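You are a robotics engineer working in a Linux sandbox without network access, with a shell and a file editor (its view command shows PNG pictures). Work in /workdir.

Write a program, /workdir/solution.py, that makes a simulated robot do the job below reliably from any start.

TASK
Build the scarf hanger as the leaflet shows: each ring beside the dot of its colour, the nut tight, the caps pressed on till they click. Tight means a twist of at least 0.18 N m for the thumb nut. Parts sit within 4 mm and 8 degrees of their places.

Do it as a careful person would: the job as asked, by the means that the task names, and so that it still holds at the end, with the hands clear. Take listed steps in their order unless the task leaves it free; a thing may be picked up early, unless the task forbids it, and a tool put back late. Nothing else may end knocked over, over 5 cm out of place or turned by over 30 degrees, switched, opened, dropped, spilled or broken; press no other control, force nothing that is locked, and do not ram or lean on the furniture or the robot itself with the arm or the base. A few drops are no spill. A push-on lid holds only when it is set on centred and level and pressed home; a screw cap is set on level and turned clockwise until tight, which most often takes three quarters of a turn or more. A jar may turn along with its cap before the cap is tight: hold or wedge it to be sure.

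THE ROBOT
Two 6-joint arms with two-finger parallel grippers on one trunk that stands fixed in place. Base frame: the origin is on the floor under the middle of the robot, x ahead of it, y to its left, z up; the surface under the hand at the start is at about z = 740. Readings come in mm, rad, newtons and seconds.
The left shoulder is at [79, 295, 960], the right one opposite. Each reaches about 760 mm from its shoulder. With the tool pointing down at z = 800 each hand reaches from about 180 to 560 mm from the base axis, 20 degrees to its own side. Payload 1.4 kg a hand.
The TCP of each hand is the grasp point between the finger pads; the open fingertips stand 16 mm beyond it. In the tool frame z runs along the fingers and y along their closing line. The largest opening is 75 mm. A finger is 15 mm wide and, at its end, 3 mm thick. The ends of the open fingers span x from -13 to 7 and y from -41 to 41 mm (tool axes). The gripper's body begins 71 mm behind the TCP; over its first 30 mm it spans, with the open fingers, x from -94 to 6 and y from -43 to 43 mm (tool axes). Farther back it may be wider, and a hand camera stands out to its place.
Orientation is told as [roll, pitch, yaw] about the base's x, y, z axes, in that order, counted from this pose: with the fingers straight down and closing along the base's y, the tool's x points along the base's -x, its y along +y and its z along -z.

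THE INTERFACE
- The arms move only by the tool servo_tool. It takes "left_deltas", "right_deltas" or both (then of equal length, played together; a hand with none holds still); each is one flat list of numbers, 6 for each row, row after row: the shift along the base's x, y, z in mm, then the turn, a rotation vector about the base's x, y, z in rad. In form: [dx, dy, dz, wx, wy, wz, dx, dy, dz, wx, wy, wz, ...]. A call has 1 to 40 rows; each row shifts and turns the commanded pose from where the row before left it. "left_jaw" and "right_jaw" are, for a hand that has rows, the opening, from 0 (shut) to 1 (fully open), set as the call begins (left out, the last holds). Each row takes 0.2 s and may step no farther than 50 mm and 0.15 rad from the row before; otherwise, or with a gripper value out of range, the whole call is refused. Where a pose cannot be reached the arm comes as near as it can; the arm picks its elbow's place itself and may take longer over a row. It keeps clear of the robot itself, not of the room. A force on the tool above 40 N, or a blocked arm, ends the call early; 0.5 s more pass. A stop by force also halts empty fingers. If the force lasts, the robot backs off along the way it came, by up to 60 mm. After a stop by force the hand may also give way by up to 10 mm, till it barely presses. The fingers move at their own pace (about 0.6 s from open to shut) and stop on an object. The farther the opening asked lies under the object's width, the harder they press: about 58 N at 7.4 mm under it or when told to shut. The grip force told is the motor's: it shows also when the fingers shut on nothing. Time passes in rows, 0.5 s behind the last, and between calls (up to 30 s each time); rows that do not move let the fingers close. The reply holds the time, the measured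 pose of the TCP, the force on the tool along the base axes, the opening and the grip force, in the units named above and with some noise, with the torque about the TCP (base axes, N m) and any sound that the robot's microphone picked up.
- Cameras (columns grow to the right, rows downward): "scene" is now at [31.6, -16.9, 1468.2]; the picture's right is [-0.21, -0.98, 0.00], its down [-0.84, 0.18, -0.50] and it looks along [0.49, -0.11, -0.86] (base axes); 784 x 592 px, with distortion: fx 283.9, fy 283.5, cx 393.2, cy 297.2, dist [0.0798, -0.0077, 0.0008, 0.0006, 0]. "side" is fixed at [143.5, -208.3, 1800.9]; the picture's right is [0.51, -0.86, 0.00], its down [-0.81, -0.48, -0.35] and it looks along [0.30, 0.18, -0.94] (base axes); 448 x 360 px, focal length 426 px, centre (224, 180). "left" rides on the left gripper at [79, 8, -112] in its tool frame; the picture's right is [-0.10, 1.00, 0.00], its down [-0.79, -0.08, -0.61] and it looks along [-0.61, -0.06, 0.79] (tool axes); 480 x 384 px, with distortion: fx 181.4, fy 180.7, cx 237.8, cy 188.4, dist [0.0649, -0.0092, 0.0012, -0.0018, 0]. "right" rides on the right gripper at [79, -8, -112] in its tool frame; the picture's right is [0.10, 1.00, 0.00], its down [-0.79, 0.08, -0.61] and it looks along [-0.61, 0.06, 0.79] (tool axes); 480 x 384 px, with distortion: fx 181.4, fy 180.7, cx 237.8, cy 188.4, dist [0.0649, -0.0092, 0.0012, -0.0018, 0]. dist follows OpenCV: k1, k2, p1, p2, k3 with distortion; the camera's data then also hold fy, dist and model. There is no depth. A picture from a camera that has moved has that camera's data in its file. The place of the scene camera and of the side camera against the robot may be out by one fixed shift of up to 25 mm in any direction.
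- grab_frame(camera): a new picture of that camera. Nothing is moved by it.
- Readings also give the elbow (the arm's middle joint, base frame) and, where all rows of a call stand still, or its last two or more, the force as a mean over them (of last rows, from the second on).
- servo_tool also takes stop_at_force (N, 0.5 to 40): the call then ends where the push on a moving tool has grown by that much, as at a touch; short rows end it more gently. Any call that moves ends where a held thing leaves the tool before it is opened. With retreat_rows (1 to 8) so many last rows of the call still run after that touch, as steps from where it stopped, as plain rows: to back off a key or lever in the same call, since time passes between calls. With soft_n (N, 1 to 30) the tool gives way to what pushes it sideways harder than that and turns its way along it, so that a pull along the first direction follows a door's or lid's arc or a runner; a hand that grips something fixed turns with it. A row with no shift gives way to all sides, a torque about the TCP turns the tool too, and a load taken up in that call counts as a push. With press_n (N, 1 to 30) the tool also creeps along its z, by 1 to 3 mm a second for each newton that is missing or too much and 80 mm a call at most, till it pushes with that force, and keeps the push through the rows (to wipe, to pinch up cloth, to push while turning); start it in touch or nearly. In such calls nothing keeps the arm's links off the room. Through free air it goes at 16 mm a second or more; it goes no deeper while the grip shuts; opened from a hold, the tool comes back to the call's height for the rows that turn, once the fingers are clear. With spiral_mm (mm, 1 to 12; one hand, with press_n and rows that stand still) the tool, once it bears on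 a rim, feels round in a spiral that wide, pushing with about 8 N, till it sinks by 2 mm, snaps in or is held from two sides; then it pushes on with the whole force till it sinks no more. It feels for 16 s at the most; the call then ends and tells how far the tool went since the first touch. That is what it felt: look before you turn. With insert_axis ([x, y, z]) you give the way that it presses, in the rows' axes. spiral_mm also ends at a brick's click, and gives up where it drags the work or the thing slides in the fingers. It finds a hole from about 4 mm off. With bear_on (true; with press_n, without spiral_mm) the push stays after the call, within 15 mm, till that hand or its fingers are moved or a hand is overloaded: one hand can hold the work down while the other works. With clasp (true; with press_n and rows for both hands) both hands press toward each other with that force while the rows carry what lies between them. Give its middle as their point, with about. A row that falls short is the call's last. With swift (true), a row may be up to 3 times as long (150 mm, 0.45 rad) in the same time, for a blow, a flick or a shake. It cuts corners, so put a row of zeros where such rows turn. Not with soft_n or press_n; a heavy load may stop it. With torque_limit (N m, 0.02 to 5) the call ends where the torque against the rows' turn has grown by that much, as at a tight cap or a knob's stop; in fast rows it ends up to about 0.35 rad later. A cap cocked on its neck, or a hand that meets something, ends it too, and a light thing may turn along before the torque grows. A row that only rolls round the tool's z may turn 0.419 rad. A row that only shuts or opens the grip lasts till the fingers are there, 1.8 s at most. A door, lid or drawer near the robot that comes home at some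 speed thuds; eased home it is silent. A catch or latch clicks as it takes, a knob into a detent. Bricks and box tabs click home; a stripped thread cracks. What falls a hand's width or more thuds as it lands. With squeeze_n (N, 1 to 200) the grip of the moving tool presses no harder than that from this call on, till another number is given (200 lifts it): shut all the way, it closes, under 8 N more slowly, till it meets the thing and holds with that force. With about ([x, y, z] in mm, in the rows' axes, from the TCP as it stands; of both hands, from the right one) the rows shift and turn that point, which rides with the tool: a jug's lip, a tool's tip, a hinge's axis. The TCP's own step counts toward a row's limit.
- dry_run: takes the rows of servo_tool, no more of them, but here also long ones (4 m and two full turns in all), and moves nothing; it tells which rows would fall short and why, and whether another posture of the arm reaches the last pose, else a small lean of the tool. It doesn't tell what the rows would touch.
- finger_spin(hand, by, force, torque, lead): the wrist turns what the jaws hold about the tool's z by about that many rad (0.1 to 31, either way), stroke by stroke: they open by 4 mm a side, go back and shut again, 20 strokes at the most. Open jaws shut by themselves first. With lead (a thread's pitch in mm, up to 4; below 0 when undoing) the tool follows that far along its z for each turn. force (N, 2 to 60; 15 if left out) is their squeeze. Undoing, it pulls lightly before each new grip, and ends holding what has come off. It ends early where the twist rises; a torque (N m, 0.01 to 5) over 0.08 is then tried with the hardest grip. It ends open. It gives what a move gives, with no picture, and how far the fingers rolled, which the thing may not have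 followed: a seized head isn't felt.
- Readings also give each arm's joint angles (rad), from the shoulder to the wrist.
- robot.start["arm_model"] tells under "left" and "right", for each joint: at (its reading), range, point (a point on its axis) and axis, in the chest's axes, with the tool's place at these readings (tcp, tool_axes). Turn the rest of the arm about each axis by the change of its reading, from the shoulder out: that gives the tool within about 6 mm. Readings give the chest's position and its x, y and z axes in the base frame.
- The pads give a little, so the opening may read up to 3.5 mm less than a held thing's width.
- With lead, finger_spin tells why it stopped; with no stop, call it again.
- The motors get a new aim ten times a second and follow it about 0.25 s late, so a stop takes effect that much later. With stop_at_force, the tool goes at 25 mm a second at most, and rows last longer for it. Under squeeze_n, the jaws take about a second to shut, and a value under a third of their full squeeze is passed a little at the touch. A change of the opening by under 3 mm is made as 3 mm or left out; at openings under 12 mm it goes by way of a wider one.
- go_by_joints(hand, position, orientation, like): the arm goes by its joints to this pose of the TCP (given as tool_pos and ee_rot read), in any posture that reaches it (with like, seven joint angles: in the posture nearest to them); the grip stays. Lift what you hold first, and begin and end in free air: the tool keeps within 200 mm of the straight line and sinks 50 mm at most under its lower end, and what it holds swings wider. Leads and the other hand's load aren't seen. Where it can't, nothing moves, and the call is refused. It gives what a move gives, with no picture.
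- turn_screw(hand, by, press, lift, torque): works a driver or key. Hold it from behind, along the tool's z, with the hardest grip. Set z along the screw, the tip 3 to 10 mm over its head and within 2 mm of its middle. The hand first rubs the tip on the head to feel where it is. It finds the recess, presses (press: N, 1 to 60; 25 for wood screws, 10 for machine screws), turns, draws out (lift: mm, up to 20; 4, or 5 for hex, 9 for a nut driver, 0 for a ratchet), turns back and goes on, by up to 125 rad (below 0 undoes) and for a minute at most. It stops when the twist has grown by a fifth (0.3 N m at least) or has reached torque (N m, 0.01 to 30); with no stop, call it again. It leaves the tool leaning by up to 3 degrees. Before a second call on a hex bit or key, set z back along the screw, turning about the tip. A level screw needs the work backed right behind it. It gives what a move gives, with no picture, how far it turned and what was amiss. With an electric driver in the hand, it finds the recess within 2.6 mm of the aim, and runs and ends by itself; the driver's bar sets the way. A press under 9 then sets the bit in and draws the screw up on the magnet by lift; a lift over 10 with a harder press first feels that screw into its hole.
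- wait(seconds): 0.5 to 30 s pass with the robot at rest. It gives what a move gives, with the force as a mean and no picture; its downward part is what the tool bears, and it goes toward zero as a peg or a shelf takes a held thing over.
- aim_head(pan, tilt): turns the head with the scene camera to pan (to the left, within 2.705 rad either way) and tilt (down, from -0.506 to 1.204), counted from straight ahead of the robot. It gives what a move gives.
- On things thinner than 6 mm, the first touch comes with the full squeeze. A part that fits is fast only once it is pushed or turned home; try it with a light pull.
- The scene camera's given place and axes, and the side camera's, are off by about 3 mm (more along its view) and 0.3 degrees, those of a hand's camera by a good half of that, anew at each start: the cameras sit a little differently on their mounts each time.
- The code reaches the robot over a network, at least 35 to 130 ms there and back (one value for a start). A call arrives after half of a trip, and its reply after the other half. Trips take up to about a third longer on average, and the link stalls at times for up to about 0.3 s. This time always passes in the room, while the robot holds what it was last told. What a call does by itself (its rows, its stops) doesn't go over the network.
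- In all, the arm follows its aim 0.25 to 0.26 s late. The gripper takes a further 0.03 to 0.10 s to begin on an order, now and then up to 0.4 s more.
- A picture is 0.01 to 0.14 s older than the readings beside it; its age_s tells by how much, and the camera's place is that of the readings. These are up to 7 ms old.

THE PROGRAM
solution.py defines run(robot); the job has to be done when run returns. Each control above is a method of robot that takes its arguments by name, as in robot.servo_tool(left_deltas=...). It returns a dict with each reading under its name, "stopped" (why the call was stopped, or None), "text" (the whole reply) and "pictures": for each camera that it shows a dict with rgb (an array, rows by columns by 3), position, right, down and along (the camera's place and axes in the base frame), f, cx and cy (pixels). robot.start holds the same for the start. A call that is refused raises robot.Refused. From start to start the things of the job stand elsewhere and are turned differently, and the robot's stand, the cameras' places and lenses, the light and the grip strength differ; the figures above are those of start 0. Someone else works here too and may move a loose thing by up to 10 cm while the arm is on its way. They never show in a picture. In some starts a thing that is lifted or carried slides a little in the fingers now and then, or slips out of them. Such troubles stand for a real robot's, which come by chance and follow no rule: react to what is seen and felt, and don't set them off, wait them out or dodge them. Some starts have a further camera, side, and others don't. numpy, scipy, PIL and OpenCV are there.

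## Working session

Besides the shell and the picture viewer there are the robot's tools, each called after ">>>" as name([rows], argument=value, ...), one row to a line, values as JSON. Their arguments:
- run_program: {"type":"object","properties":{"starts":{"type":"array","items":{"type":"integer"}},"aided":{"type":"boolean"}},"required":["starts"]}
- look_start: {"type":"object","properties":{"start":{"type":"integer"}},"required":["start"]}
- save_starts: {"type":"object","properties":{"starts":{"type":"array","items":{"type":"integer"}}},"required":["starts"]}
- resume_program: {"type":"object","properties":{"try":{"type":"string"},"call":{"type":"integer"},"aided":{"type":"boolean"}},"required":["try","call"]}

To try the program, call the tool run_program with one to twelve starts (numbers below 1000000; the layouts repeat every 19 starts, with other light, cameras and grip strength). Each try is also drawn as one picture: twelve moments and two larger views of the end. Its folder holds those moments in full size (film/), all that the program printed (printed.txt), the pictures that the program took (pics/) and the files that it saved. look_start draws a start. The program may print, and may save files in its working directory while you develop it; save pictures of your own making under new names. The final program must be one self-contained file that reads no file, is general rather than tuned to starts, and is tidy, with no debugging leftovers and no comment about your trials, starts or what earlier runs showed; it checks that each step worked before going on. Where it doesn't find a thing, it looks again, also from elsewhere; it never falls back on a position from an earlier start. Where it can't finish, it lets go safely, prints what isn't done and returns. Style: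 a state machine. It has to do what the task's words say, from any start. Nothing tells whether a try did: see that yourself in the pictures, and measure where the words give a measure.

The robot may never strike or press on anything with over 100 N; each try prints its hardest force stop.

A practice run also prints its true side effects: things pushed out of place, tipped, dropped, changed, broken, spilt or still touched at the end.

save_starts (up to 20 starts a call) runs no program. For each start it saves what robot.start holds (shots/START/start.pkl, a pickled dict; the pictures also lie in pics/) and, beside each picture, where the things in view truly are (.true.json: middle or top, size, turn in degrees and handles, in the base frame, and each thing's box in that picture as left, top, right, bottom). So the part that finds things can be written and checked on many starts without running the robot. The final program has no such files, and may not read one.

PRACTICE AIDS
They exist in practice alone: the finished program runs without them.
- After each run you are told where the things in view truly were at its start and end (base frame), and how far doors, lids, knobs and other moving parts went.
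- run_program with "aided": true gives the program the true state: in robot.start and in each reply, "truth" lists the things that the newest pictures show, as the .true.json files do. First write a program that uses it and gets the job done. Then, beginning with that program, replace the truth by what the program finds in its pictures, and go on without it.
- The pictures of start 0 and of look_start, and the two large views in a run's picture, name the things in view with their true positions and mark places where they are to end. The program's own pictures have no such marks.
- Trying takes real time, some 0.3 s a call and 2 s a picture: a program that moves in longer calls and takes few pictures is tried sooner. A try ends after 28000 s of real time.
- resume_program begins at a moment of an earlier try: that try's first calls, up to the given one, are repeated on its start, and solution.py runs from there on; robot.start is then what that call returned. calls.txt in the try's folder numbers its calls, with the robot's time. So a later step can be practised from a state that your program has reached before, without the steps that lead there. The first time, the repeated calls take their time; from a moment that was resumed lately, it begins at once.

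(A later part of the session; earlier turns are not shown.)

>>> run_program(starts=[38,25,29,34,22,46,31,37])

```text
start 38: the program ran to its end; ended at 518 s after 325 calls; force stops 0; side effects: none; picture: runs/026_start38/film.png
truly, at the start (base frame, mm): hanger bar middle [427.0, -64.0, 755.0], turned -92.0 degrees; hanger ring middle [535.0, -438.0, 746.0], turned -108.0 degrees; hanger ring middle [620.0, -326.0, 746.0], turned -138.0 degrees; hanger ring middle [355.0, -356.0, 746.0], turned 175.0 degrees; hanger ring middle [386.0, -475.0, 746.0], turned -160.0 degrees; hanger ring middle [503.0, -322.0, 746.0], turned -73.0 degrees; hanger hook middle [526.0, 339.0, 746.0], turned -13.0 degrees; clamp disc middle [627.0, 311.0, 744.0], turned 93.0 degrees; thumb nut middle [647.0, 221.0, 746.0], turned -97.0 degrees; ring cap middle [432.0, 214.0, 747.0], turned -59.0 degrees; ring cap middle [372.0, 210.0, 747.0], turned 65.0 degrees; ring cap middle [358.0, 253.0, 747.0], turned -59.0 degrees; ring cap middle [406.0, 255.0, 747.0], turned 57.0 degrees; ring cap middle [371.0, 328.0, 747.0], turned -154.0 degrees; lip balm middle [290.0, -675.0, 772.0], turned -90.0 degrees; leaflet middle [597.0, -30.0, 888.0], turned -82.0 degrees
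truly, at the end (base frame, mm): hanger bar middle [409.0, -99.0, 755.0], turned -90.0 degrees; hanger ring middle [535.0, -438.0, 746.0], turned -108.0 degrees; hanger ring middle [620.0, -326.0, 746.0], turned -138.0 degrees; hanger ring middle [355.0, -356.0, 746.0], turned 175.0 degrees; hanger ring middle [386.0, -475.0, 746.0], turned -160.0 degrees; hanger ring middle [503.0, -322.0, 746.0], turned -73.0 degrees; hanger hook middle [469.0, -98.0, 746.0], turned -88.0 degrees; clamp disc middle [427.0, -99.0, 756.0], turned 53.0 degrees; thumb nut middle [338.0, 122.0, 746.0], turned -60.0 degrees; ring cap middle [432.0, 214.0, 747.0], turned -59.0 degrees; ring cap middle [372.0, 210.0, 747.0], turned 65.0 degrees; ring cap middle [358.0, 253.0, 747.0], turned -59.0 degrees; ring cap middle [406.0, 255.0, 747.0], turned 57.0 degrees; ring cap middle [371.0, 328.0, 747.0], turned -154.0 degrees; rolled undercap middle [210.0, -675.0, 775.0], turned -90.0 degrees; lip balm middle [290.0, -675.0, 772.0], turned -90.0 degrees
rt by 18.0 mm and 0.035 rad)
  TEXT 313 left hand out of reach, approached as far as the arm can: row 1 (row 1: the arm would meet the robot's body; short by 20.0 mm and 0.035 rad)
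Trying to find the bar and the loose parts again: the left hand has no free way.
== 313 RECOVER 508s real 420
== 313 SURVEY 508s real 420
  TEXT 314 left hand out of reach, approached as far as the arm can: row 1 (row 1: the arm would meet the robot's body; short by 19.0 mm and 0.035 rad)
  TEXT 315 left hand out of reach, approached as far as the arm can: row 1 (row 1: the arm would meet the robot's body; short by 19.0 mm and 0.035 rad)
  TEXT 316 left hand out of reach, approached as far as the arm can: row 1 (row 1: the arm would meet the robot's body; short by 19.0 mm and 0.035 rad)
  TEXT 317 left hand out of reach, approached as far as the arm can: row 1 (row 1: the arm would meet the robot's body; short by 19.0 mm and 0.035 rad)
Trying to find the bar and the loose parts again: the left hand has no free way.
== 317 RECOVER 511s real 424
== 317 SURVEY 511s real 424
  TEXT 318 left hand out of reach, approached as far as the arm can: row 1 (row 1: the arm would meet the robot's body; short by 19.0 mm and 0.035 rad)
  TEXT 319 left hand out of reach, approached as far as the arm can: row 1 (row 1: the arm would meet the robot's body; short by 19.0 mm and 0.035 rad)
  TEXT 320 left hand out of reach, approached as far as the arm can: row 1 (row 1: the arm would meet the robot's body; short by 19.0 mm and 0.035 rad)
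  TEXT 321 left hand out of reach, approached as far as the arm can: row 1 (row 1: the arm would meet the robot's body; short by 19.0 mm and 0.035 rad)
Trying to find the bar and the loose parts again: the left hand has no free way.
== 321 FINISH 514s real 427
  TEXT 322 left hand out of reach, approached as far as the arm can: row 1 (row 1: the arm would meet the robot's body; short by 19.0 mm and 0.035 rad)
  TEXT 323 left hand out of reach, approached as far as the arm can: row 1 (row 1: the arm would meet the robot's body; short by 18.0 mm and 0.035 rad)
  TEXT 324 left hand out of reach, approached as far as the arm can: row 1 (row 1: the arm would meet the robot's body; short by 18.0 mm and 0.035 rad)
  TEXT 325 left hand out of reach, approached as far as the arm can: row 1 (row 1: the arm would meet the robot's body; short by 19.0 mm and 0.035 rad)
Not done: thumb nut, pink ring, orange ring, green ring, blue ring, purple ring, cap, cap, cap, cap, cap.

start 25: the program ran to its end; ended at 837 s after 656 calls; force stops 0; side effects: none; picture: runs/026_start25/film.png
truly, at the start (base frame, mm): hanger bar middle [542.0, -105.0, 755.0], turned -90.0 degrees; hanger ring middle [621.0, -582.0, 746.0], turned -96.0 degrees; hanger ring middle [718.0, -442.0, 746.0], turned 103.0 degrees; hanger ring middle [478.0, -392.0, 746.0], turned -78.0 degrees; hanger ring middle [572.0, -480.0, 746.0], turned 179.0 degrees; hanger ring middle [594.0, -365.0, 746.0], turned -107.0 degrees; hanger hook middle [604.0, 340.0, 746.0], turned 143.0 degrees; clamp disc middle [446.0, 234.0, 744.0], turned 39.0 degrees; thumb nut middle [611.0, 174.0, 746.0], turned 134.0 degrees; ring cap middle [461.0, 70.0, 747.0], turned 106.0 degrees; ring cap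 middle [622.0, 77.0, 747.0], turned 49.0 degrees; ring cap middle [437.0, 132.0, 747.0], turned -70.0 degrees; ring cap middle [534.0, 234.0, 747.0], turned 33.0 degrees; ring cap middle [505.0, 325.0, 747.0], turned -58.0 degrees; rolled undercap middle [310.0, -725.0, 775.0], turned -90.0 degrees; lip balm middle [390.0, -725.0, 772.0], turned -90.0 degrees
truly, at the end (base frame, mm): hanger bar middle [532.0, -174.0, 755.0], turned -89.0 degrees; hanger ring middle [621.0, -582.0, 746.0], turned -96.0 degrees; hanger ring middle [717.0, -446.0, 746.0], turned 95.0 degrees; hanger ring middle [478.0, -392.0, 746.0], turned -78.0 degrees; hanger ring middle [572.0, -480.0, 746.0], turned 179.0 degrees; hanger ring middle [603.0, -336.0, 746.0], turned -128.0 degrees; hanger hook middle [592.0, -173.0, 746.0], turned -89.0 degrees; clamp disc middle [446.0, 234.0, 744.0], turned 39.0 degrees; thumb nut middle [611.0, 174.0, 746.0], turned 134.0 degrees; ring cap middle [461.0, 70.0, 747.0], turned 106.0 degrees; ring cap middle [622.0, 77.0, 747.0], turned 49.0 degrees; ring cap middle [437.0, 132.0, 747.0], turned -70.0 degrees; ring cap middle [534.0, 234.0, 747.0], turned 33.0 degrees; ring cap middle [505.0, 325.0, 747.0], turned -58.0 degrees; red tape gun middle [324.0, 484.0, 769.0], turned 10.0 degrees; perfume roller middle [230.0, -725.0, 774.0], turned -90.0 degrees
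truly, parts that move: brown carton right bottom flap turns from 90 (shut) to 0 (open) degrees: -0 at the start, -0 to -0 on the way, -0 at the end
2
Trying to choose the next step: no hand can bring the clamp disc to its place.
== 633 RECOVER 778s real 715
== 633 SURVEY 778s real 715
survey n186/0.69 p[ 538.25 -166.42  738.97] r[  0.33   0.22 -89.31] sw-0.11 ['cl', 'th', 'or', 'pu', 'ca', 'ca', 'ca']
== 634 PLAN 778s real 717
Trying to choose the next step: no hand can bring the clamp disc to its place.
== 634 RECOVER 778s real 720
== 634 SURVEY 778s real 720
survey n187/0.70 p[ 538.18 -166.42  739.07] r[  0.34   0.22 -89.31] sw-0.11 ['cl', 'th', 'or', 'pu', 'ca', 'ca', 'ca']
== 635 PLAN 778s real 722
Trying to choose the next step: no hand can bring the clamp disc to its place.
== 635 RECOVER 778s real 724
== 635 SURVEY 778s real 724
survey n183/0.68 p[ 538.38 -166.46  738.77] r[  0.33   0.23 -89.31] sw-0.10 ['cl', 'th', 'or', 'pu', 'ca', 'ca', 'ca']
== 636 PLAN 778s real 727
Trying to choose the next step: no hand can bring the clamp disc to its place.
== 636 RECOVER 778s real 729
== 636 SURVEY 778s real 729
survey n186/0.69 p[ 537.88 -166.07  739.53] r[  0.33   0.12 -89.36] sw-0.11 ['cl', 'th', 'or', 'pu', 'ca', 'ca', 'ca']
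== 637 PLAN 778s real 731
Trying to choose the next step: no hand can bring the clamp disc to its place.
== 637 RECOVER 778s real 734
== 637 SURVEY 778s real 734
survey n187/0.70 p[ 538.19 -166.36  739.1 ] r[  0.34   0.23 -89.3 ] sw-0.11 ['cl', 'th', 'or', 'pu', 'ca', 'ca', 'ca']
== 638 PLAN 778s real 736
HOP clamp disc right [ 0.   0.   0.1 36. ] 40.00 [ 697.54 -433.92] [ 556.44 -166.14] True 4.92
== 638 PICK 778s real 736
pick clamp disc n33/0.52 p[ 698.66 -439.29  739.  ] r[-0.03  0.03  0.  ] sw0.06 [ 1.12 -5.37 -1.  ]
shut [-2.92  0.35] 3.58 0.12 16.80
Trying to take a part: the fingers did not close on the clamp disc.
== 651 RECOVER 824s real 748
== 653 SURVEY 826s real 749
survey n190/0.71 p[ 538.07 -166.14  739.3 ] r[  0.38   0.14 -89.36] sw-0.12 ['cl', 'th', 'or', 'pu', 'ca', 'ca', 'ca']
== 655 PLAN 834s real 753
Trying to choose the next step: no hand can bring the clamp disc to its place.
== 655 RECOVER 834s real 756
== 655 SURVEY 834s real 756
survey n184/0.68 p[ 538.24 -166.41  738.98] r[  0.35   0.21 -89.31] sw-0.11 ['cl', 'th', 'or', 'pu', 'ca', 'ca', 'ca']
== 656 PLAN 834s real 758
Trying to choose the next step: no hand can bring the clamp disc to its place.
== 656 RECOVER 834s real 761
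== 656 SURVEY 834s real 761
== 656 FINISH 834s real 761
Not done: clamp disc, thumb nut, pink ring, orange ring, green ring, blue ring, purple ring, cap, cap, cap, cap, cap.

start 29: the program ran to its end; ended at 172 s after 86 calls; force stops 0; side effects: none; picture: runs/026_start29/film.png
truly, at the start (base frame, mm): hanger bar middle [334.0, -24.0, 755.0], turned -81.0 degrees; hanger ring middle [511.0, -405.0, 746.0], turned -94.0 degrees; hanger ring middle [568.0, -303.0, 746.0], turned 114.0 degrees; hanger ring middle [342.0, -285.0, 746.0], turned -88.0 degrees; hanger ring middle [339.0, -429.0, 746.0], turned -15.0 degrees; hanger ring middle [455.0, -314.0, 746.0], turned -87.0 degrees; hanger hook middle [573.0, 327.0, 746.0], turned 125.0 degrees; clamp disc middle [470.0, 417.0, 744.0], turned -49.0 degrees; thumb nut middle [536.0, 237.0, 746.0], turned 165.0 degrees; ring cap middle [339.0, 266.0, 747.0], turned -72.0 degrees; ring cap middle [355.0, 221.0, 747.0], turned 98.0 degrees; ring cap middle [321.0, 308.0, 747.0], turned -54.0 degrees; ring cap middle [409.0, 384.0, 747.0], turned -38.0 degrees; ring cap middle [466.0, 353.0, 747.0], turned -103.0 degrees; red tape gun middle [174.0, 584.0, 769.0], turned 10.0 degrees; lip balm middle [240.0, -625.0, 772.0], turned -90.0 degrees
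truly, at the end (base frame, mm): hanger bar middle [334.0, -24.0, 755.0], turned -81.0 degrees; hanger ring middle [511.0, -405.0, 746.0], turned -94.0 degrees; hanger ring middle [568.0, -303.0, 746.0], turned 114.0 degrees; hanger ring middle [342.0, -285.0, 746.0], turned -88.0 degrees; hanger ring middle [339.0, -429.0, 746.0], turned -15.0 degrees; hanger ring middle [455.0, -314.0, 746.0], turned -87.0 degrees; hanger hook middle [573.0, 327.0, 746.0], turned 125.0 degrees; clamp disc middle [470.0, 417.0, 744.0], turned -49.0 degrees; thumb nut middle [536.0, 237.0, 746.0], turned 165.0 degrees; ring cap middle [339.0, 266.0, 747.0], turned -72.0 degrees; ring cap middle [355.0, 221.0, 747.0], turned 98.0 degrees; ring cap middle [321.0, 308.0, 747.0], turned -54.0 degrees; ring cap middle [409.0, 384.0, 747.0], turned -38.0 degrees; ring cap middle [466.0, 353.0, 747.0], turned -103.0 degrees; red tape gun middle [174.0, 584.0, 769.0], turned 10.0 degrees; lip balm middle [240.0, -625.0, 772.0], turned -90.0 degrees
rt by 18.0 mm and 0.052 rad)
  TEXT 72 right hand out of reach, approached as far as the arm can: row 1 (row 1: the arm would meet the robot's body; short by 16.0 mm and 0.052 rad)
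  TEXT 73 right hand out of reach, approached as far as the arm can: row 1 (row 1: the arm would meet the robot's body; short by 18.0 mm and 0.052 rad)
Trying to learn where an arm truly is: the right hand has no free way.
== 73 RECOVER 145s real 123
== 73 SURVEY 145s real 123
survey n192/0.67 p[329.95 -11.38 740.18] r[  0.23   0.05 -80.57] sw-0.15 ['ho', 'cl', 'th', 'pi', 'or', 'gr', 'bl', 'pu', 'ca', 'ca', 'ca', 'ca', 'ca']
== 75 PLAN 149s real 127
== 75 CALIBRATE 149s real 127
  TEXT 76 right hand out of reach, approached as far as the arm can: row 14 (row 14: the arm would meet the robot's body; short by 12.0 mm and 0.035 rad)
  TEXT 77 right hand out of reach, approached as far as the arm can: row 1 (row 1: the arm would meet the robot's body; short by 18.0 mm and 0.052 rad)
  TEXT 78 right hand out of reach, approached as far as the arm can: row 1 (row 1: the arm would meet the robot's body; short by 18.0 mm and 0.052 rad)
  TEXT 79 right hand out of reach, approached as far as the arm can: row 1 (row 1: the arm would meet the robot's body; short by 18.0 mm and 0.052 rad)
Trying to learn where an arm truly is: the right hand has no free way.
== 79 RECOVER 156s real 133
== 79 SURVEY 156s real 133
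survey n200/0.69 p[330.06 -11.61 739.88] r[  0.17   0.11 -80.56] sw-0.14 ['ho', 'cl', 'th', 'pi', 'or', 'gr', 'bl', 'pu', 'ca', 'ca', 'ca', 'ca', 'ca']
== 81 PLAN 160s real 138
== 81 CALIBRATE 160s real 138
  TEXT 82 right hand out of reach, approached as far as the arm can: row 13 (row 13: the arm would meet the robot's body; short by 11.0 mm and 0.035 rad)
  TEXT 83 right hand out of reach, approached as far as the arm can: row 1 (row 1: the arm would meet the robot's body; short by 16.0 mm and 0.052 rad)
  TEXT 84 right hand out of reach, approached as far as the arm can: row 1 (row 1: the arm would meet the robot's body; short by 18.0 mm and 0.052 rad)
  TEXT 85 right hand out of reach, approached as far as the arm can: row 1 (row 1: the arm would meet the robot's body; short by 18.0 mm and 0.052 rad)
Trying to learn where an arm truly is: the right hand has no free way.
== 85 RECOVER 167s real 143
== 85 SURVEY 167s real 143
== 86 FINISH 172s real 145
Not done: hook, clamp disc, thumb nut, pink ring, orange ring, green ring, blue ring, purple ring, cap, cap, cap, cap, cap.

start 34: the program ran to its end; ended at 2383 s after 818 calls; force stops 0; side effects: none; picture: runs/026_start34/film.png
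truly, at the start (base frame, mm): hanger bar middle [352.0, 31.0, 755.0], turned 92.0 degrees; hanger ring middle [470.0, -335.0, 746.0], turned -84.0 degrees; hanger ring middle [581.0, -372.0, 746.0], turned -43.0 degrees; hanger ring middle [354.0, -267.0, 746.0], turned -131.0 degrees; hanger ring middle [427.0, -429.0, 746.0], turned -65.0 degrees; hanger ring middle [490.0, -197.0, 746.0], turned 175.0 degrees; hanger hook middle [580.0, 346.0, 746.0], turned 19.0 degrees; clamp disc middle [672.0, 301.0, 744.0], turned 20.0 degrees; thumb nut middle [522.0, 202.0, 746.0], turned -70.0 degrees; ring cap middle [427.0, 205.0, 747.0], turned 121.0 degrees; ring cap middle [380.0, 282.0, 747.0], turned -56.0 degrees; ring cap middle [426.0, 254.0, 747.0], turned 137.0 degrees; ring cap middle [369.0, 339.0, 747.0], turned 28.0 degrees; ring cap middle [472.0, 311.0, 747.0], turned -179.0 degrees; lip balm middle [290.0, -625.0, 772.0], turned -90.0 degrees; rolled undercap middle [210.0, -625.0, 775.0], turned -90.0 degrees
truly, at the end (base frame, mm): hanger bar middle [484.0, -382.0, 756.0], turned 106.0 degrees; hanger ring middle [513.0, -625.0, 746.0], turned -157.0 degrees; hanger ring middle [433.0, -124.0, 746.0], turned -94.0 degrees; hanger ring middle [357.0, -458.0, 746.0], turned -172.0 degrees; hanger ring middle [444.0, -501.0, 746.0], turned -142.0 degrees; hanger ring middle [353.0, -185.0, 746.0], turned -136.0 degrees; hanger hook middle [427.0, -399.0, 746.0], turned 108.0 degrees; clamp disc middle [468.0, -386.0, 756.0], turned 65.0 degrees; thumb nut middle [468.0, -387.0, 766.0], turned -110.0 degrees; ring cap middle [451.0, 224.0, 747.0], turned 120.0 degrees; ring cap middle [380.0, 282.0, 747.0], turned -56.0 degrees; ring cap middle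 [426.0, 254.0, 747.0], turned 137.0 degrees; ring cap middle [369.0, 339.0, 747.0], turned 28.0 degrees; ring cap middle [472.0, 311.0, 747.0], turned -179.0 degrees; rolled undercap middle [210.0, -625.0, 775.0], turned -90.0 degrees; red tape gun middle [224.0, 584.0, 769.0], turned 10.0 degrees
'ca', 'ca', 'ca', 'ca']
== 729 PLAN 2011s real 1326
== 729 SEARCH 2011s real 1326
search [520.05 258.82  80.55  -1.95   0.17] 0
search [ 490.43 -219.02   94.27    1.7     0.2 ] 0
search [404.29   6.19  67.88  -0.41   0.  ] 0
search [524.8  344.48  67.24   1.2    0.56] 0
search [ 477.38 -418.62   63.67    1.5     0.09] 0
search [362.05 280.9  100.14  -0.04   0.13] 0
search [ 588.76 -269.48   65.16    0.81    0.56] 0
search [430.66  18.98  91.02  -1.96   0.22] 0
search [473.35 131.22  89.83   0.2    0.29] 0
search [ 476.83 -363.82   80.68    1.59    0.35] 0
Trying to look for a missing part with the hands' cameras: the pink ring is nowhere to be seen.
== 757 RECOVER 2128s real 1376
== 757 SURVEY 2128s real 1376
survey n189/0.70 p[ 482.08 -366.75  739.81] r[ -0.15  -0.2  106.51] sw-0.10 ['or', 'gr', 'bl', 'pu', 'ca', 'ca', 'ca', 'ca', 'ca']
== 759 PLAN 2135s real 1380
== 759 SEARCH 2135s real 1380
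search [520.05 258.82  80.55  -1.95   0.17] 0
search [ 490.43 -219.02   94.27    1.7     0.2 ] 0
search [404.29   6.19  67.88  -0.41   0.  ] 0
search [524.8  344.48  67.24   1.2    0.56] 0
search [ 477.38 -418.62   63.67    1.5     0.09] 0
search [362.05 280.9  100.14  -0.04   0.13] 0
search [ 588.76 -269.48   65.16    0.81    0.56] 0
search [430.66  18.98  91.02  -1.96   0.22] 0
search [473.35 131.22  89.83   0.2    0.29] 0
search [ 476.83 -363.82   80.68    1.59    0.35] 0
Trying to look for a missing part with the hands' cameras: the pink ring is nowhere to be seen.
== 787 RECOVER 2252s real 1429
== 787 SURVEY 2252s real 1429
survey n191/0.71 p[ 482.04 -366.74  739.86] r[ -0.15  -0.23 106.54] sw-0.10 ['or', 'gr', 'bl', 'pu', 'ca', 'ca', 'ca', 'ca', 'ca']
== 789 PLAN 2259s real 1433
== 789 SEARCH 2259s real 1433
search [520.05 258.82  80.55  -1.95   0.17] 0
search [ 490.43 -219.02   94.27    1.7     0.2 ] 0
search [404.29   6.19  67.88  -0.41   0.  ] 0
search [524.8  344.48  67.24   1.2    0.56] 0
search [ 477.38 -418.62   63.67    1.5     0.09] 0
search [362.05 280.9  100.14  -0.04   0.13] 0
search [ 588.76 -269.48   65.16    0.81    0.56] 0
search [430.66  18.98  91.02  -1.96   0.22] 0
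search [473.35 131.22  89.83   0.2    0.29] 0
search [ 476.83 -363.82   80.68    1.59    0.35] 0
Trying to look for a missing part with the hands' cameras: the pink ring is nowhere to be seen.
== 817 RECOVER 2377s real 1487
== 817 SURVEY 2377s real 1487
== 818 FINISH 2383s real 1489
Not done: pink ring, orange ring, green ring, blue ring, purple ring, cap, cap, cap, cap, cap.

start 22: the program ran to its end; ended at 287 s after 87 calls; force stops 0; side effects: none; picture: runs/026_start22/film.png
truly, at the start (base frame, mm): hanger bar middle [497.0, -48.0, 755.0], turned 113.0 degrees; hanger ring middle [586.0, -443.0, 746.0], turned -151.0 degrees; hanger ring middle [671.0, -344.0, 746.0], turned -98.0 degrees; hanger ring middle [443.0, -344.0, 746.0], turned 2.0 degrees; hanger ring middle [460.0, -488.0, 746.0], turned -123.0 degrees; hanger ring middle [564.0, -302.0, 746.0], turned -89.0 degrees; hanger hook middle [494.0, 357.0, 746.0], turned 6.0 degrees; clamp disc middle [636.0, 277.0, 744.0], turned 119.0 degrees; thumb nut middle [582.0, 247.0, 746.0], turned 92.0 degrees; ring cap middle [405.0, 237.0, 747.0], turned -98.0 degrees; ring cap middle [442.0, 178.0, 747.0], turned 104.0 degrees; ring cap middle [461.0, 252.0, 747.0], turned -88.0 degrees; ring cap middle [388.0, 299.0, 747.0], turned 87.0 degrees; ring cap middle [384.0, 364.0, 747.0], turned 91.0 degrees; rolled undercap middle [260.0, -675.0, 775.0], turned -90.0 degrees; lip balm middle [340.0, -675.0, 772.0], turned -90.0 degrees
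truly, at the end (base frame, mm): hanger bar middle [497.0, -48.0, 755.0], turned 113.0 degrees; hanger ring middle [586.0, -443.0, 746.0], turned -151.0 degrees; hanger ring middle [671.0, -344.0, 746.0], turned -98.0 degrees; hanger ring middle [443.0, -344.0, 746.0], turned 2.0 degrees; hanger ring middle [460.0, -488.0, 746.0], turned -123.0 degrees; hanger ring middle [564.0, -302.0, 746.0], turned -89.0 degrees; hanger hook middle [494.0, 357.0, 746.0], turned 6.0 degrees; clamp disc middle [636.0, 277.0, 744.0], turned 119.0 degrees; thumb nut middle [582.0, 247.0, 746.0], turned 92.0 degrees; ring cap middle [405.0, 237.0, 747.0], turned -98.0 degrees; ring cap middle [442.0, 178.0, 747.0], turned 104.0 degrees; ring cap middle [461.0, 252.0, 747.0], turned -88.0 degrees; ring cap middle [388.0, 299.0, 747.0], turned 87.0 degrees; ring cap middle [384.0, 364.0, 747.0], turned 91.0 degrees; red tape gun middle [274.0, 534.0, 769.0], turned 10.0 degrees; rolled undercap middle [260.0, -675.0, 775.0], turned -90.0 degrees
truly, parts that move: brown carton right wall turns from 90 (shut) to 0 (open) degrees: 2 at the start, 2 to 2 on the way, 2 at the end
 'pi', 'or', 'gr', 'bl', 'pu', 'ca', 'ca', 'ca', 'ca', 'ca']
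== 46 PLAN 137s real 101
== 46 CALIBRATE 137s real 101
calib 0.30 121
Trying to learn where an arm truly is: the right hand has no free way.
== 50 RECOVER 151s real 110
== 50 SURVEY 151s real 110
survey n187/0.65 p[486.28 -47.69 739.42] r[ -0.3   -0.46 113.29] sw-0.09 ['ho', 'cl', 'th', 'pi', 'or', 'gr', 'bl', 'pu', 'ca', 'ca', 'ca', 'ca', 'ca']
== 52 PLAN 159s real 116
== 52 CALIBRATE 159s real 116
calib 0.27 133
Trying to learn where an arm truly is: the right hand has no free way.
== 56 RECOVER 172s real 127
== 56 SURVEY 172s real 127
survey n181/0.63 p[486.43 -47.53 739.11] r[ -0.25  -0.27 113.16] sw-0.08 ['ho', 'cl', 'th', 'pi', 'or', 'gr', 'bl', 'pu', 'ca', 'ca', 'ca', 'ca', 'ca']
== 58 PLAN 180s real 133
== 58 CALIBRATE 180s real 133
calib 0.28 129
Trying to learn where an arm truly is: the right hand has no free way.
== 62 RECOVER 194s real 143
== 62 SURVEY 194s real 143
survey n189/0.66 p[486.34 -47.6  739.29] r[ -0.34  -0.45 113.27] sw-0.10 ['ho', 'cl', 'th', 'pi', 'or', 'gr', 'bl', 'pu', 'ca', 'ca', 'ca', 'ca', 'ca']
== 64 PLAN 202s real 151
== 64 CALIBRATE 202s real 151
calib 0.28 137
Trying to learn where an arm truly is: the right hand has no free way.
== 68 RECOVER 215s real 160
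== 68 SURVEY 215s real 160
survey n176/0.61 p[486.38 -47.51 739.12] r[ -0.3   -0.31 113.18] sw-0.09 ['ho', 'cl', 'th', 'pi', 'or', 'gr', 'bl', 'pu', 'ca', 'ca', 'ca', 'ca', 'ca']
== 70 PLAN 223s real 165
== 70 CALIBRATE 223s real 165
calib 0.28 125
Trying to learn where an arm truly is: the right hand has no free way.
== 74 RECOVER 236s real 175
== 74 SURVEY 236s real 175
survey n194/0.67 p[486.69 -47.71 738.75] r[ -0.25  -0.36 113.22] sw-0.09 ['ho', 'cl', 'th', 'pi', 'or', 'gr', 'bl', 'pu', 'ca', 'ca', 'ca', 'ca', 'ca']
== 76 PLAN 245s real 181
== 76 CALIBRATE 245s real 181
calib 0.25 123
Trying to learn where an arm truly is: the right hand has no free way.
== 80 RECOVER 258s real 190
== 80 SURVEY 258s real 190
survey n181/0.63 p[486.49 -47.51 739.03] r[ -0.26  -0.35 113.2 ] sw-0.08 ['ho', 'cl', 'th', 'pi', 'or', 'gr', 'bl', 'pu', 'ca', 'ca', 'ca', 'ca', 'ca']
== 82 PLAN 266s real 196
== 82 CALIBRATE 266s real 196
calib 0.28 125
Trying to learn where an arm truly is: the right hand has no free way.
== 86 RECOVER 279s real 204
== 86 SURVEY 279s real 204
== 87 FINISH 287s real 208
Not done: hook, clamp disc, thumb nut, pink ring, orange ring, green ring, blue ring, purple ring, cap, cap, cap, cap, cap.

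start 46: the program ran to its end; ended at 986 s after 464 calls; force stops 0; side effects: none; picture: runs/026_start46/film.png
truly, at the start (base frame, mm): hanger bar middle [449.0, 6.0, 755.0], turned 94.0 degrees; hanger ring middle [525.0, -459.0, 746.0], turned -126.0 degrees; hanger ring middle [620.0, -332.0, 746.0], turned -174.0 degrees; hanger ring middle [398.0, -277.0, 746.0], turned -94.0 degrees; hanger ring middle [400.0, -434.0, 746.0], turned -149.0 degrees; hanger ring middle [507.0, -290.0, 746.0], turned -80.0 degrees; hanger hook middle [570.0, 365.0, 746.0], turned 129.0 degrees; clamp disc middle [539.0, -9.0, 744.0], turned 20.0 degrees; thumb nut middle [483.0, 251.0, 746.0], turned -88.0 degrees; ring cap middle [443.0, 236.0, 747.0], turned -10.0 degrees; ring cap middle [332.0, 219.0, 747.0], turned 14.0 degrees; ring cap middle [359.0, 366.0, 747.0], turned -162.0 degrees; ring cap middle [480.0, 336.0, 747.0], turned -101.0 degrees; ring cap middle [447.0, 415.0, 747.0], turned -175.0 degrees; red tape gun middle [224.0, 584.0, 769.0], turned 10.0 degrees; brown carton right top flap middle [275.0, 810.0, 744.0], turned to -0.0 degrees (shut 90.0, open 0.0)
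truly, at the end (base frame, mm): hanger bar middle [467.0, 323.0, 755.0], turned 76.0 degrees; hanger ring middle [525.0, -459.0, 746.0], turned -126.0 degrees; hanger ring middle [620.0, -332.0, 746.0], turned -174.0 degrees; hanger ring middle [353.0, -230.0, 746.0], turned -90.0 degrees; hanger ring middle [400.0, -434.0, 746.0], turned -149.0 degrees; hanger ring middle [507.0, -290.0, 746.0], turned -80.0 degrees; hanger hook middle [408.0, 338.0, 746.0], turned 76.0 degrees; clamp disc middle [450.0, 328.0, 756.0], turned -7.0 degrees; thumb nut middle [450.0, 328.0, 772.0], turned -108.0 degrees; ring cap middle [426.0, 426.0, 747.0], turned 32.0 degrees; ring cap middle [328.0, 229.0, 747.0], turned 66.0 degrees; ring cap middle [357.0, 369.0, 747.0], turned -156.0 degrees; ring cap middle [507.0, 538.0, 747.0], turned 112.0 degrees; ring cap middle [447.0, 415.0, 747.0], turned -175.0 degrees; red tape gun middle [224.0, 584.0, 769.0], turned 10.0 degrees; rolled undercap middle [210.0, -625.0, 775.0], turned -90.0 degrees
truly, parts that move: brown carton right top flap turns from 90 (shut) to 0 (open) degrees: -0 at the start, -0 to -0 on the way, -0 at the end
OVER 628s real 465
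== 318 SURVEY 631s real 467
survey n170/0.69 p[448.17 215.48 740.54] r[-0.29  0.14 82.22] sw-0.07 ['pi', 'or', 'gr', 'bl', 'pu', 'ca', 'ca', 'ca', 'ca', 'ca']
== 322 PLAN 646s real 476
== 322 TIGHTEN 646s real 476
Trying to turn the nut tight: the right hand met nothing below it.
== 334 RECOVER 672s real 491
== 336 SURVEY 675s real 492
survey n178/0.72 p[448.09 215.5  740.68] r[-0.31  0.2  82.2 ] sw-0.08 ['pi', 'or', 'gr', 'bl', 'pu', 'ca', 'ca', 'ca', 'ca', 'ca']
== 340 PLAN 691s real 502
== 340 TIGHTEN 691s real 502
shut [-0.18 -2.52] 2.49 -10.36 0.00
Trying to turn the nut tight: the fingers did not close on the bar.
== 356 RECOVER 722s real 519
== 358 SURVEY 725s real 520
survey n144/0.77 p[461.06 316.16 740.98] r[-0.28  0.31 75.95] sw-0.01 ['pi', 'or', 'gr', 'bl', 'pu', 'ca', 'ca', 'ca', 'ca', 'ca']
== 362 PLAN 740s real 531
== 362 TIGHTEN 740s real 531
Trying to turn the nut tight: the right hand met nothing below it.
== 374 RECOVER 768s real 546
== 376 SURVEY 772s real 547
survey n180/0.70 p[461.18 315.99 740.78] r[-0.35  0.22 75.99] sw-0.06 ['pi', 'or', 'gr', 'bl', 'pu', 'ca', 'ca', 'ca', 'ca', 'ca']
== 380 PLAN 788s real 556
== 380 TIGHTEN 788s real 556
Trying to turn the nut tight: the right hand met nothing below it.
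== 392 RECOVER 814s real 570
== 394 SURVEY 817s real 571
survey n176/0.68 p[461.09 315.95 740.95] r[-0.37  0.24 75.99] sw-0.07 ['pi', 'or', 'gr', 'bl', 'pu', 'ca', 'ca', 'ca', 'ca', 'ca']
== 398 PLAN 833s real 580
== 398 TIGHTEN 833s real 580
shut [ 0.05 -1.71] 3.40 -7.59 0.00
Trying to turn the nut tight: the fingers did not close on the bar.
== 414 RECOVER 865s real 595
== 416 SURVEY 868s real 596
survey n171/0.66 p[461.13 315.98 740.89] r[-0.35  0.2  76.  ] sw-0.06 ['pi', 'or', 'gr', 'bl', 'pu', 'ca', 'ca', 'ca', 'ca', 'ca']
== 420 PLAN 884s real 605
== 420 TIGHTEN 884s real 605
shut [-0.12 -1.56] 3.60 -7.51 0.00
Trying to turn the nut tight: the fingers did not close on the bar.
== 436 RECOVER 915s real 621
== 438 SURVEY 918s real 622
survey n170/0.66 p[461.27 316.12 740.66] r[-0.33  0.24 75.99] sw-0.05 ['pi', 'or', 'gr', 'bl', 'pu', 'ca', 'ca', 'ca', 'ca', 'ca']
== 442 PLAN 934s real 631
== 442 TIGHTEN 934s real 631
shut [-0.26 -2.6 ] 2.95 -7.87 0.00
Trying to turn the nut tight: the fingers did not close on the bar.
== 459 RECOVER 967s real 647
== 461 SURVEY 970s real 649
== 464 FINISH 986s real 657
Not done: thumb nut, pink ring, orange ring, green ring, blue ring, purple ring, cap, cap, cap, cap, cap.

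start 31: the program ran to its end; ended at 2438 s after 1497 calls; force stops 0; side effects: none; picture: runs/026_start31/film.png
truly, at the start (base frame, mm): hanger bar middle [482.0, -119.0, 755.0], turned 68.0 degrees; hanger ring middle [601.0, -517.0, 746.0], turned -74.0 degrees; hanger ring middle [679.0, -399.0, 746.0], turned -134.0 degrees; hanger ring middle [425.0, -388.0, 746.0], turned -58.0 degrees; hanger ring middle [485.0, -508.0, 746.0], turned 128.0 degrees; hanger ring middle [540.0, -391.0, 746.0], turned -70.0 degrees; hanger hook middle [545.0, 251.0, 746.0], turned 50.0 degrees; clamp disc middle [689.0, 201.0, 744.0], turned -164.0 degrees; thumb nut middle [583.0, 158.0, 746.0], turned -151.0 degrees; ring cap middle [424.0, 150.0, 747.0], turned 150.0 degrees; ring cap middle [476.0, 149.0, 747.0], turned -72.0 degrees; ring cap middle [447.0, 108.0, 747.0], turned 113.0 degrees; ring cap middle [519.0, 146.0, 747.0], turned -108.0 degrees; ring cap middle [395.0, 231.0, 747.0], turned -33.0 degrees; red tape gun middle [274.0, 484.0, 769.0], turned 10.0 degrees; lip balm middle [340.0, -725.0, 772.0], turned -90.0 degrees
truly, at the end (base frame, mm): hanger bar middle [473.0, -245.0, 756.0], turned 101.0 degrees; hanger ring middle [558.0, -386.0, 746.0], turned 103.0 degrees; hanger ring middle [543.0, -309.0, 746.0], turned 104.0 degrees; hanger ring middle [528.0, -233.0, 746.0], turned 104.0 degrees; hanger ring middle [513.0, -156.0, 746.0], turned 104.0 degrees; hanger ring middle [498.0, -80.0, 746.0], turned 104.0 degrees; hanger hook middle [414.0, -258.0, 746.0], turned 103.0 degrees; clamp disc middle [457.0, -249.0, 756.0], turned 163.0 degrees; thumb nut middle [456.0, -248.0, 766.0], turned 147.0 degrees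; ring cap middle [468.0, -87.0, 758.0], turned 158.0 degrees; ring cap middle [514.0, -317.0, 758.0], turned -67.0 degrees; ring cap middle [484.0, -164.0, 758.0], turned 123.0 degrees; ring cap middle [529.0, -393.0, 758.0], turned -112.0 degrees; ring cap middle [499.0, -240.0, 758.0], turned -24.0 degrees; red tape gun middle [274.0, 484.0, 769.0], turned 10.0 degrees; rolled undercap middle [260.0, -725.0, 775.0], turned -90.0 degrees
truly, parts that move: brown carton right wall turns from 90 (shut) to 0 (open) degrees: 2 at the start, 2 to 2 on the way, 2 at the end
2.34 6.30
  press 14.98 4.55 11.00
  press 14.78 5.76 15.80
  press 14.68 7.01 20.70
  TEXT 1433 heard: snap
  press 13.48 8.09 24.50
== 1436 SURVEY 2332s real 1883
survey n91/0.97 p[ 462.95 -233.71  740.1 ] r[ -0.07  -0.15 101.41] sw0.02 ['ca']
== 1438 PLAN 2339s real 1886
HOP cap left [ 0.    0.   -1.57 17.  ] 0.00 [413.97 162.66] [361.94  57.36] False 2.00
== 1438 PICK 2339s real 1887
pick cap n52/0.81 p[413.3  162.4  740.22] r[ 0.06  0.01 -0.  ] sw0.02 [-0.67 -0.26  0.22]
shut [-1.62  0.51] 1.79 0.86 15.50
grip n17/0.77 p[-163.98  410.86  740.88] r[ 0.01 -0.   90.24] sw-0.06 [0.49 0.   0.  ] 15.50
== 1452 LAY 2362s real 1899
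== 1459 SURVEY 2374s real 1907
survey n91/0.95 p[ 462.89 -233.6   740.14] r[ -0.08  -0.15 101.41] sw0.01 ['ca']
== 1461 PLAN 2382s real 1911
HOP cap right [ 0.    0.    1.99 17.  ] 0.00 [364.33  55.89] [456.82 -75.68] True 1.00
== 1461 PICK 2382s real 1911
pick cap n53/0.83 p[361.82  56.03 740.21] r[-0.03 -0.    0.  ] sw0.03 [-2.51  0.14  0.21]
shut [-0.93 -0.42] 2.69 1.41 15.50
grip n18/0.90 p[ -97.14 -351.57  741.44] r[  -0.02   -0.01 -114.36] sw0.00 [1.66 0.01 0.02] 15.50
== 1476 MOUNT 2406s real 1923
grip n12/0.60 p[-295.07 -354.17  766.65] r[  -0.05    0.35 -114.36] sw-0.09 [0.07 0.03 0.  ] 15.50
slid [-0.04  0.01  0.  ] [0.   0.11 0.  ]
sight [-1.16  0.09 15.9 ] [ 0.   0.4 -0. ]
grip n14/0.70 p[-301.85 -346.22  764.49] r[  -0.44    0.32 -114.36] sw-0.03 [-0.06  0.1   0.  ] 15.50
slid [-0.01  0.06 -0.  ] [0.01 0.24 0.  ]
sight [-3.08  0.76 13.41] [-0.36  0.34  0.  ]
grip n13/0.65 p[-302.1  -349.83  765.02] r[  -0.46    0.02 -114.36] sw0.06 [-0.11 -0.04  0.  ] 15.50
slid [ 0.05  0.04 -0.  ] [0.   0.38 0.  ]
sight [-0.03  0.34 13.94] [-0.34  0.03  0.  ]
grip n15/0.75 p[-302.3  -349.56  762.61] r[  -0.7     0.03 -114.36] sw0.13 [0.02 0.05 0.  ] 15.50
slid [ 0.04  0.07 -0.  ] [0.   0.55 0.  ]
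sight [-0.15  0.21 11.66] [-0.55  0.03  0.  ]
SUNK 0 5.61 [0.55 0.32] 0.59
grip n18/0.90 p[-302.63 -350.31  753.43] r[  -0.86   -0.05 -114.36] sw0.05 [-0.04 -0.07  0.  ] 15.50
slid [ 0.06  0.03 -0.01] [0.   0.73 0.  ]
sight [0.4  0.   2.54] [-0.7  -0.06  0.  ]
DEPTH 5.56 [0.4 0. ]
  press 14.62 3.24 5.50
  press 14.32 5.02 10.20
  press 13.92 6.16 14.80
  press 13.68 8.04 19.60
  press 13.30 9.23 24.20
  TEXT 1492 heard: snap
  press 12.17 10.88 28.10
== 1495 SURVEY 2430s real 1950
survey n95/1.00 p[ 463.34 -233.38  740.44] r[ -0.11  -0.18 101.24] sw-0.00 []
== 1497 PLAN 2438s real 1954
== 1497 FINISH 2438s real 1954
The hanger is built.

start 37: the program ran to its end; ended at 1273 s after 600 calls; force stops 0; side effects: none; picture: runs/026_start37/film.png
truly, at the start (base frame, mm): hanger bar middle [495.0, -172.0, 755.0], turned 116.0 degrees; hanger ring middle [672.0, -556.0, 746.0], turned -78.0 degrees; hanger ring middle [644.0, -458.0, 746.0], turned -5.0 degrees; hanger ring middle [423.0, -436.0, 746.0], turned 160.0 degrees; hanger ring middle [416.0, -542.0, 746.0], turned 111.0 degrees; hanger ring middle [547.0, -454.0, 746.0], turned -86.0 degrees; hanger hook middle [565.0, 233.0, 746.0], turned 37.0 degrees; clamp disc middle [690.0, 244.0, 744.0], turned 6.0 degrees; thumb nut middle [546.0, 125.0, 746.0], turned 20.0 degrees; ring cap middle [406.0, 131.0, 747.0], turned -138.0 degrees; ring cap middle [467.0, 124.0, 747.0], turned 127.0 degrees; ring cap middle [468.0, 231.0, 747.0], turned -57.0 degrees; ring cap middle [444.0, 182.0, 747.0], turned 25.0 degrees; ring cap middle [409.0, 277.0, 747.0], turned -42.0 degrees; red tape gun middle [274.0, 434.0, 769.0], turned 10.0 degrees; brown carton right wall middle [240.0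, 660.0, 744.0], turned to 2.0 degrees (shut 90.0, open 0.0)
truly, at the end (base frame, mm): hanger bar middle [481.0, -433.0, 755.0], turned 97.0 degrees; hanger ring middle [676.0, -560.0, 746.0], turned -72.0 degrees; hanger ring middle [644.0, -458.0, 746.0], turned -5.0 degrees; hanger ring middle [394.0, -169.0, 746.0], turned 166.0 degrees; hanger ring middle [401.0, -621.0, 746.0], turned 108.0 degrees; hanger ring middle [658.0, -727.0, 746.0], turned -12.0 degrees; hanger hook middle [421.0, -442.0, 746.0], turned 100.0 degrees; clamp disc middle [464.0, -436.0, 756.0], turned -5.0 degrees; thumb nut middle [464.0, -435.0, 772.0], turned -3.0 degrees; ring cap middle [406.0, 131.0, 747.0], turned -138.0 degrees; ring cap middle [467.0, 124.0, 747.0], turned 127.0 degrees; ring cap middle [468.0, 231.0, 747.0], turned -57.0 degrees; ring cap middle [444.0, 182.0, 747.0], turned 25.0 degrees; ring cap middle [409.0, 277.0, 747.0], turned -42.0 degrees; red tape gun middle [274.0, 434.0, 769.0], turned 10.0 degrees; brown carton right wall middle [240.0, 660.0, 744.0], turned to 2.0 degrees (shut 90.0, open 0.0)
truly, parts that move: brown carton right wall turns from 90 (shut) to 0 (open) degrees: 2 at the start, 2 to 2 on the way, 2 at the end
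6] 2.93 0.48 54.30
slide [-10.18  71.94   0.     0.     0.    -0.11]
slide [-1.38  5.09  0.    0.    0.   -0.01]
slide [-1.27  1.69  0.    0.    0.   -0.01]
== 493 SURVEY 1027s real 724
survey n198/0.74 p[ 483.92 -377.66  739.75] r[-0.31 -0.2  95.47] sw-0.08 ['pi', 'or', 'gr', 'bl', 'ca', 'ca', 'ca', 'ca', 'ca']
== 495 PLAN 1034s real 728
== 495 TIGHTEN 1034s real 728
shut [-1.16 -1.  ] 5.79 3.02 0.00
Trying to turn the nut tight: the fingers did not close on the bar.
== 511 RECOVER 1068s real 745
== 513 SURVEY 1071s real 746
survey n190/0.69 p[ 497.25 -403.88  739.81] r[ -0.28  -0.16 102.7 ] sw-0.07 ['pi', 'or', 'gr', 'bl', 'ca', 'ca', 'ca', 'ca', 'ca']
== 517 PLAN 1088s real 756
== 517 TIGHTEN 1088s real 756
shut [-1.93  0.04] 3.65 3.42 0.00
Trying to turn the nut tight: the fingers did not close on the bar.
== 532 RECOVER 1122s real 772
== 534 SURVEY 1125s real 773
survey n191/0.68 p[ 508.93 -459.05  740.96] r[ -0.29  -0.2  104.77] sw-0.05 ['pi', 'or', 'gr', 'bl', 'ca', 'ca', 'ca', 'ca', 'ca']
== 538 PLAN 1143s real 783
site 4.61 [-20.    70.     0.     0.     0.    -0.13]
== 538 SLIDE 1143s real 784
shut [-2.86  0.5 ] 4.64 0.83 53.60
slide [-22.34  71.28   0.     0.     0.    -0.16]
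slide [-4.98  8.45  0.    0.    0.   -0.03]
slide [-1.26 -0.6   0.    0.    0.   -0.  ]
== 557 SURVEY 1175s real 807
survey n194/0.73 p[ 489.53 -390.48  739.55] r[-0.25 -0.25 97.13] sw-0.04 ['pi', 'or', 'gr', 'bl', 'ca', 'ca', 'ca', 'ca', 'ca']
== 559 PLAN 1181s real 811
Trying to choose the next step: the nut is out of reach.
== 559 RECOVER 1181s real 811
== 559 SURVEY 1181s real 811
survey n203/0.75 p[ 489.57 -390.59  739.51] r[-0.24 -0.28 97.16] sw-0.04 ['pi', 'or', 'gr', 'bl', 'ca', 'ca', 'ca', 'ca', 'ca']
== 560 PLAN 1181s real 813
site 3.99 [ 0.   35.    0.    0.    0.   -0.06]
== 560 SLIDE 1181s real 815
shut [ 0.67 -0.74] 1.73 0.62 52.40
slide [-2.21 34.78  0.    0.    0.   -0.06]
slide [0.02 5.99 0.   0.   0.   0.01]
slide [-0.39 -0.56  0.    0.    0.    0.01]
== 577 SURVEY 1212s real 837
survey n195/0.73 p[ 487.77 -356.54  740.05] r[-0.38 -0.14 92.83] sw-0.10 ['pi', 'or', 'gr', 'bl', 'ca', 'ca', 'ca', 'ca', 'ca']
== 579 PLAN 1217s real 841
== 579 TIGHTEN 1217s real 841
shut [-0.64  0.  ] 9.29 2.90 0.00
Trying to turn the nut tight: the fingers did not close on the bar.
== 595 RECOVER 1252s real 858
== 597 SURVEY 1255s real 860
== 600 FINISH 1273s real 867
Not done: thumb nut, pink ring, orange ring, green ring, blue ring, purple ring, cap, cap, cap, cap, cap.
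```

```bash
cd /workdir && cat > sm.sh <<'EOF'
#!/bin/bash
# summary of a run
for d in runs/$1_start*; do echo "#### $d $(grep '^==' $d/printed.txt | tail -1)"; grep -nE "^Trying|TEXT|Traceback|WATCHDOG|^Not done|is built|Error" $d/printed.txt | grep -vE "heard: snap|torque grew" | sed 's/approached as far as the arm can: //' | cut -c1-${3:-150} | awk '{k=$0; gsub(/[0-9]+/,"",k); c[k]++; if (c[k]<=2) print}' | head -${2:-10}; done
EOF
chmod +x sm.sh; ./sm.sh 026 9
```

```text
#### runs/026_start22 == 87 FINISH 287s real 208
17:Trying to learn where an arm truly is: the right hand has no free way.
24:Trying to learn where an arm truly is: the right hand has no free way.
91:Not done: hook, clamp disc, thumb nut, pink ring, orange ring, green ring, blue ring, purple ring, cap, cap, cap, cap, cap.
#### runs/026_start25 == 656 FINISH 834s real 761
59:Trying to put the part on its pin: the hook has slid in the fingers.
268:Trying to put the part on its pin: the hook has slid in the fingers.
514:Trying to put the part on its pin: the hook does not go on its pin.
605:Trying to choose the next step: no hand can bring the clamp disc to its place.
610:Trying to choose the next step: no hand can bring the clamp disc to its place.
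649:Trying to take a part: the fingers did not close on the clamp disc.
663:Not done: clamp disc, thumb nut, pink ring, orange ring, green ring, blue ring, purple ring, cap, cap, cap, cap, cap.
#### runs/026_start29 == 86 FINISH 172s real 145
11:  TEXT 14 left hand out of reach, row 8 (row 8: the arm can't take that pose from this posture; short by 21.0 mm and 0.017 rad)
17:  TEXT 22 right hand out of reach, row 13 (row 13: the arm would meet the robot's body; short by 4.0 mm and 0.017 rad)
18:  TEXT 23 right hand out of reach, row 1 (row 1: the arm would meet the robot's body; short by 19.0 mm and 0.052 rad)
21:Trying to learn where an arm truly is: the right hand has no free way.
31:Trying to learn where an arm truly is: the right hand has no free way.
125:Not done: hook, clamp disc, thumb nut, pink ring, orange ring, green ring, blue ring, purple ring, cap, cap, cap, cap, cap.
#### runs/026_start31 == 1497 FINISH 2438s real 1954
247:Trying to put the part on its pin: the hook has slid in the fingers.
250:Trying to set the part down on the table: the left hand met nothing below it.
484:Trying to put the part on its pin: the hook does not go on its pin.
648:Trying to take a part: the thumb nut is not where it was.
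686:Trying to turn the nut tight: the fingers did not close on the bar.
696:Trying to turn the nut tight: the fingers did not close on the nut.
703:Trying to turn the nut tight: the fingers did not close on the bar.
1130:Trying to put the part on its pin: the cap has slid in the fingers.
1147:Trying to put the part on its pin: the cap has slid in the fingers.
#### runs/026_start34 == 818 FINISH 2383s real 1489
37:  TEXT 65 the right forearm leant on something, up to 4 N
256:Trying to turn the nut tight: the fingers did not close on the bar.
263:Trying to turn the nut tight: the fingers did not close on the bar.
329:Trying to take a part: the pink ring is not where it was.
345:Trying to look for a missing part with the hands' cameras: the pink ring is nowhere to be seen.
361:Trying to look for a missing part with the hands' cameras: the pink ring is nowhere to be seen.
493:Not done: pink ring, orange ring, green ring, blue ring, purple ring, cap, cap, cap, cap, cap.
#### runs/026_start37 == 600 FINISH 1273s real 867
110:Trying to put the part on its pin: the clamp disc has slid in the fingers.
193:Trying to turn the nut tight: the fingers did not close on the bar.
200:Trying to turn the nut tight: the fingers did not close on the bar.
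225:Trying to take a part: the purple ring is not where it was.
258:  TEXT 429 left hand out of reach, row 3 (row 3: the arm is stretched; short by 7.0 mm and 0.0 rad)
310:Trying to choose the next step: the nut is out of reach.
330:Not done: thumb nut, pink ring, orange ring, green ring, blue ring, purple ring, cap, cap, cap, cap, cap.
#### runs/026_start38 == 321 FINISH 514s real 427
154:Trying to put the part on its pin: the clamp disc has slid in the fingers.
196:  TEXT 266 left hand out of reach, row 2 (row 2: the arm would meet the robot's body; short by 18.0 mm and 0.035 rad)
197:  TEXT 267 left hand out of reach, row 1 (row 1: the arm would meet the robot's body; short by 19.0 mm and 0.035 rad)
200:Trying to find the bar and the loose parts again: the left hand has no free way.
207:Trying to find the bar and the loose parts again: the left hand has no free way.
297:Not done: thumb nut, pink ring, orange ring, green ring, blue ring, purple ring, cap, cap, cap, cap, cap.
#### runs/026_start46 == 464 FINISH 986s real 657
20:Trying to learn where an arm truly is: the right hand has no free way.
30:Trying to learn where an arm truly is: the right hand has no free way.
50:  TEXT 74 right hand out of reach, row 9 (row 9: the arm can't take that pose from this posture; short by 8.0 mm and 0.0 rad)
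51:  TEXT 75 right hand out of reach, row 1 (row 1: the arm can't take that pose from this posture; short by 32.0 mm and 0.017 rad)
52:  TEXT 76 right hand out of reach, row 1 (row 1: joint 4 at its end (1 is at the shoulder); short by 38.0 mm and 0.017 rad)
53:  TEXT 77 right hand out of reach, row 1 (row 1: joint 4 at its end (1 is at the shoulder); short by 38.0 mm and 0.017 rad)
203:Trying to turn the nut tight: the fingers did not close on the bar.
210:Trying to turn the nut tight: the fingers did not close on the bar.
223:Trying to turn the nut tight: the right hand met nothing below it.
```

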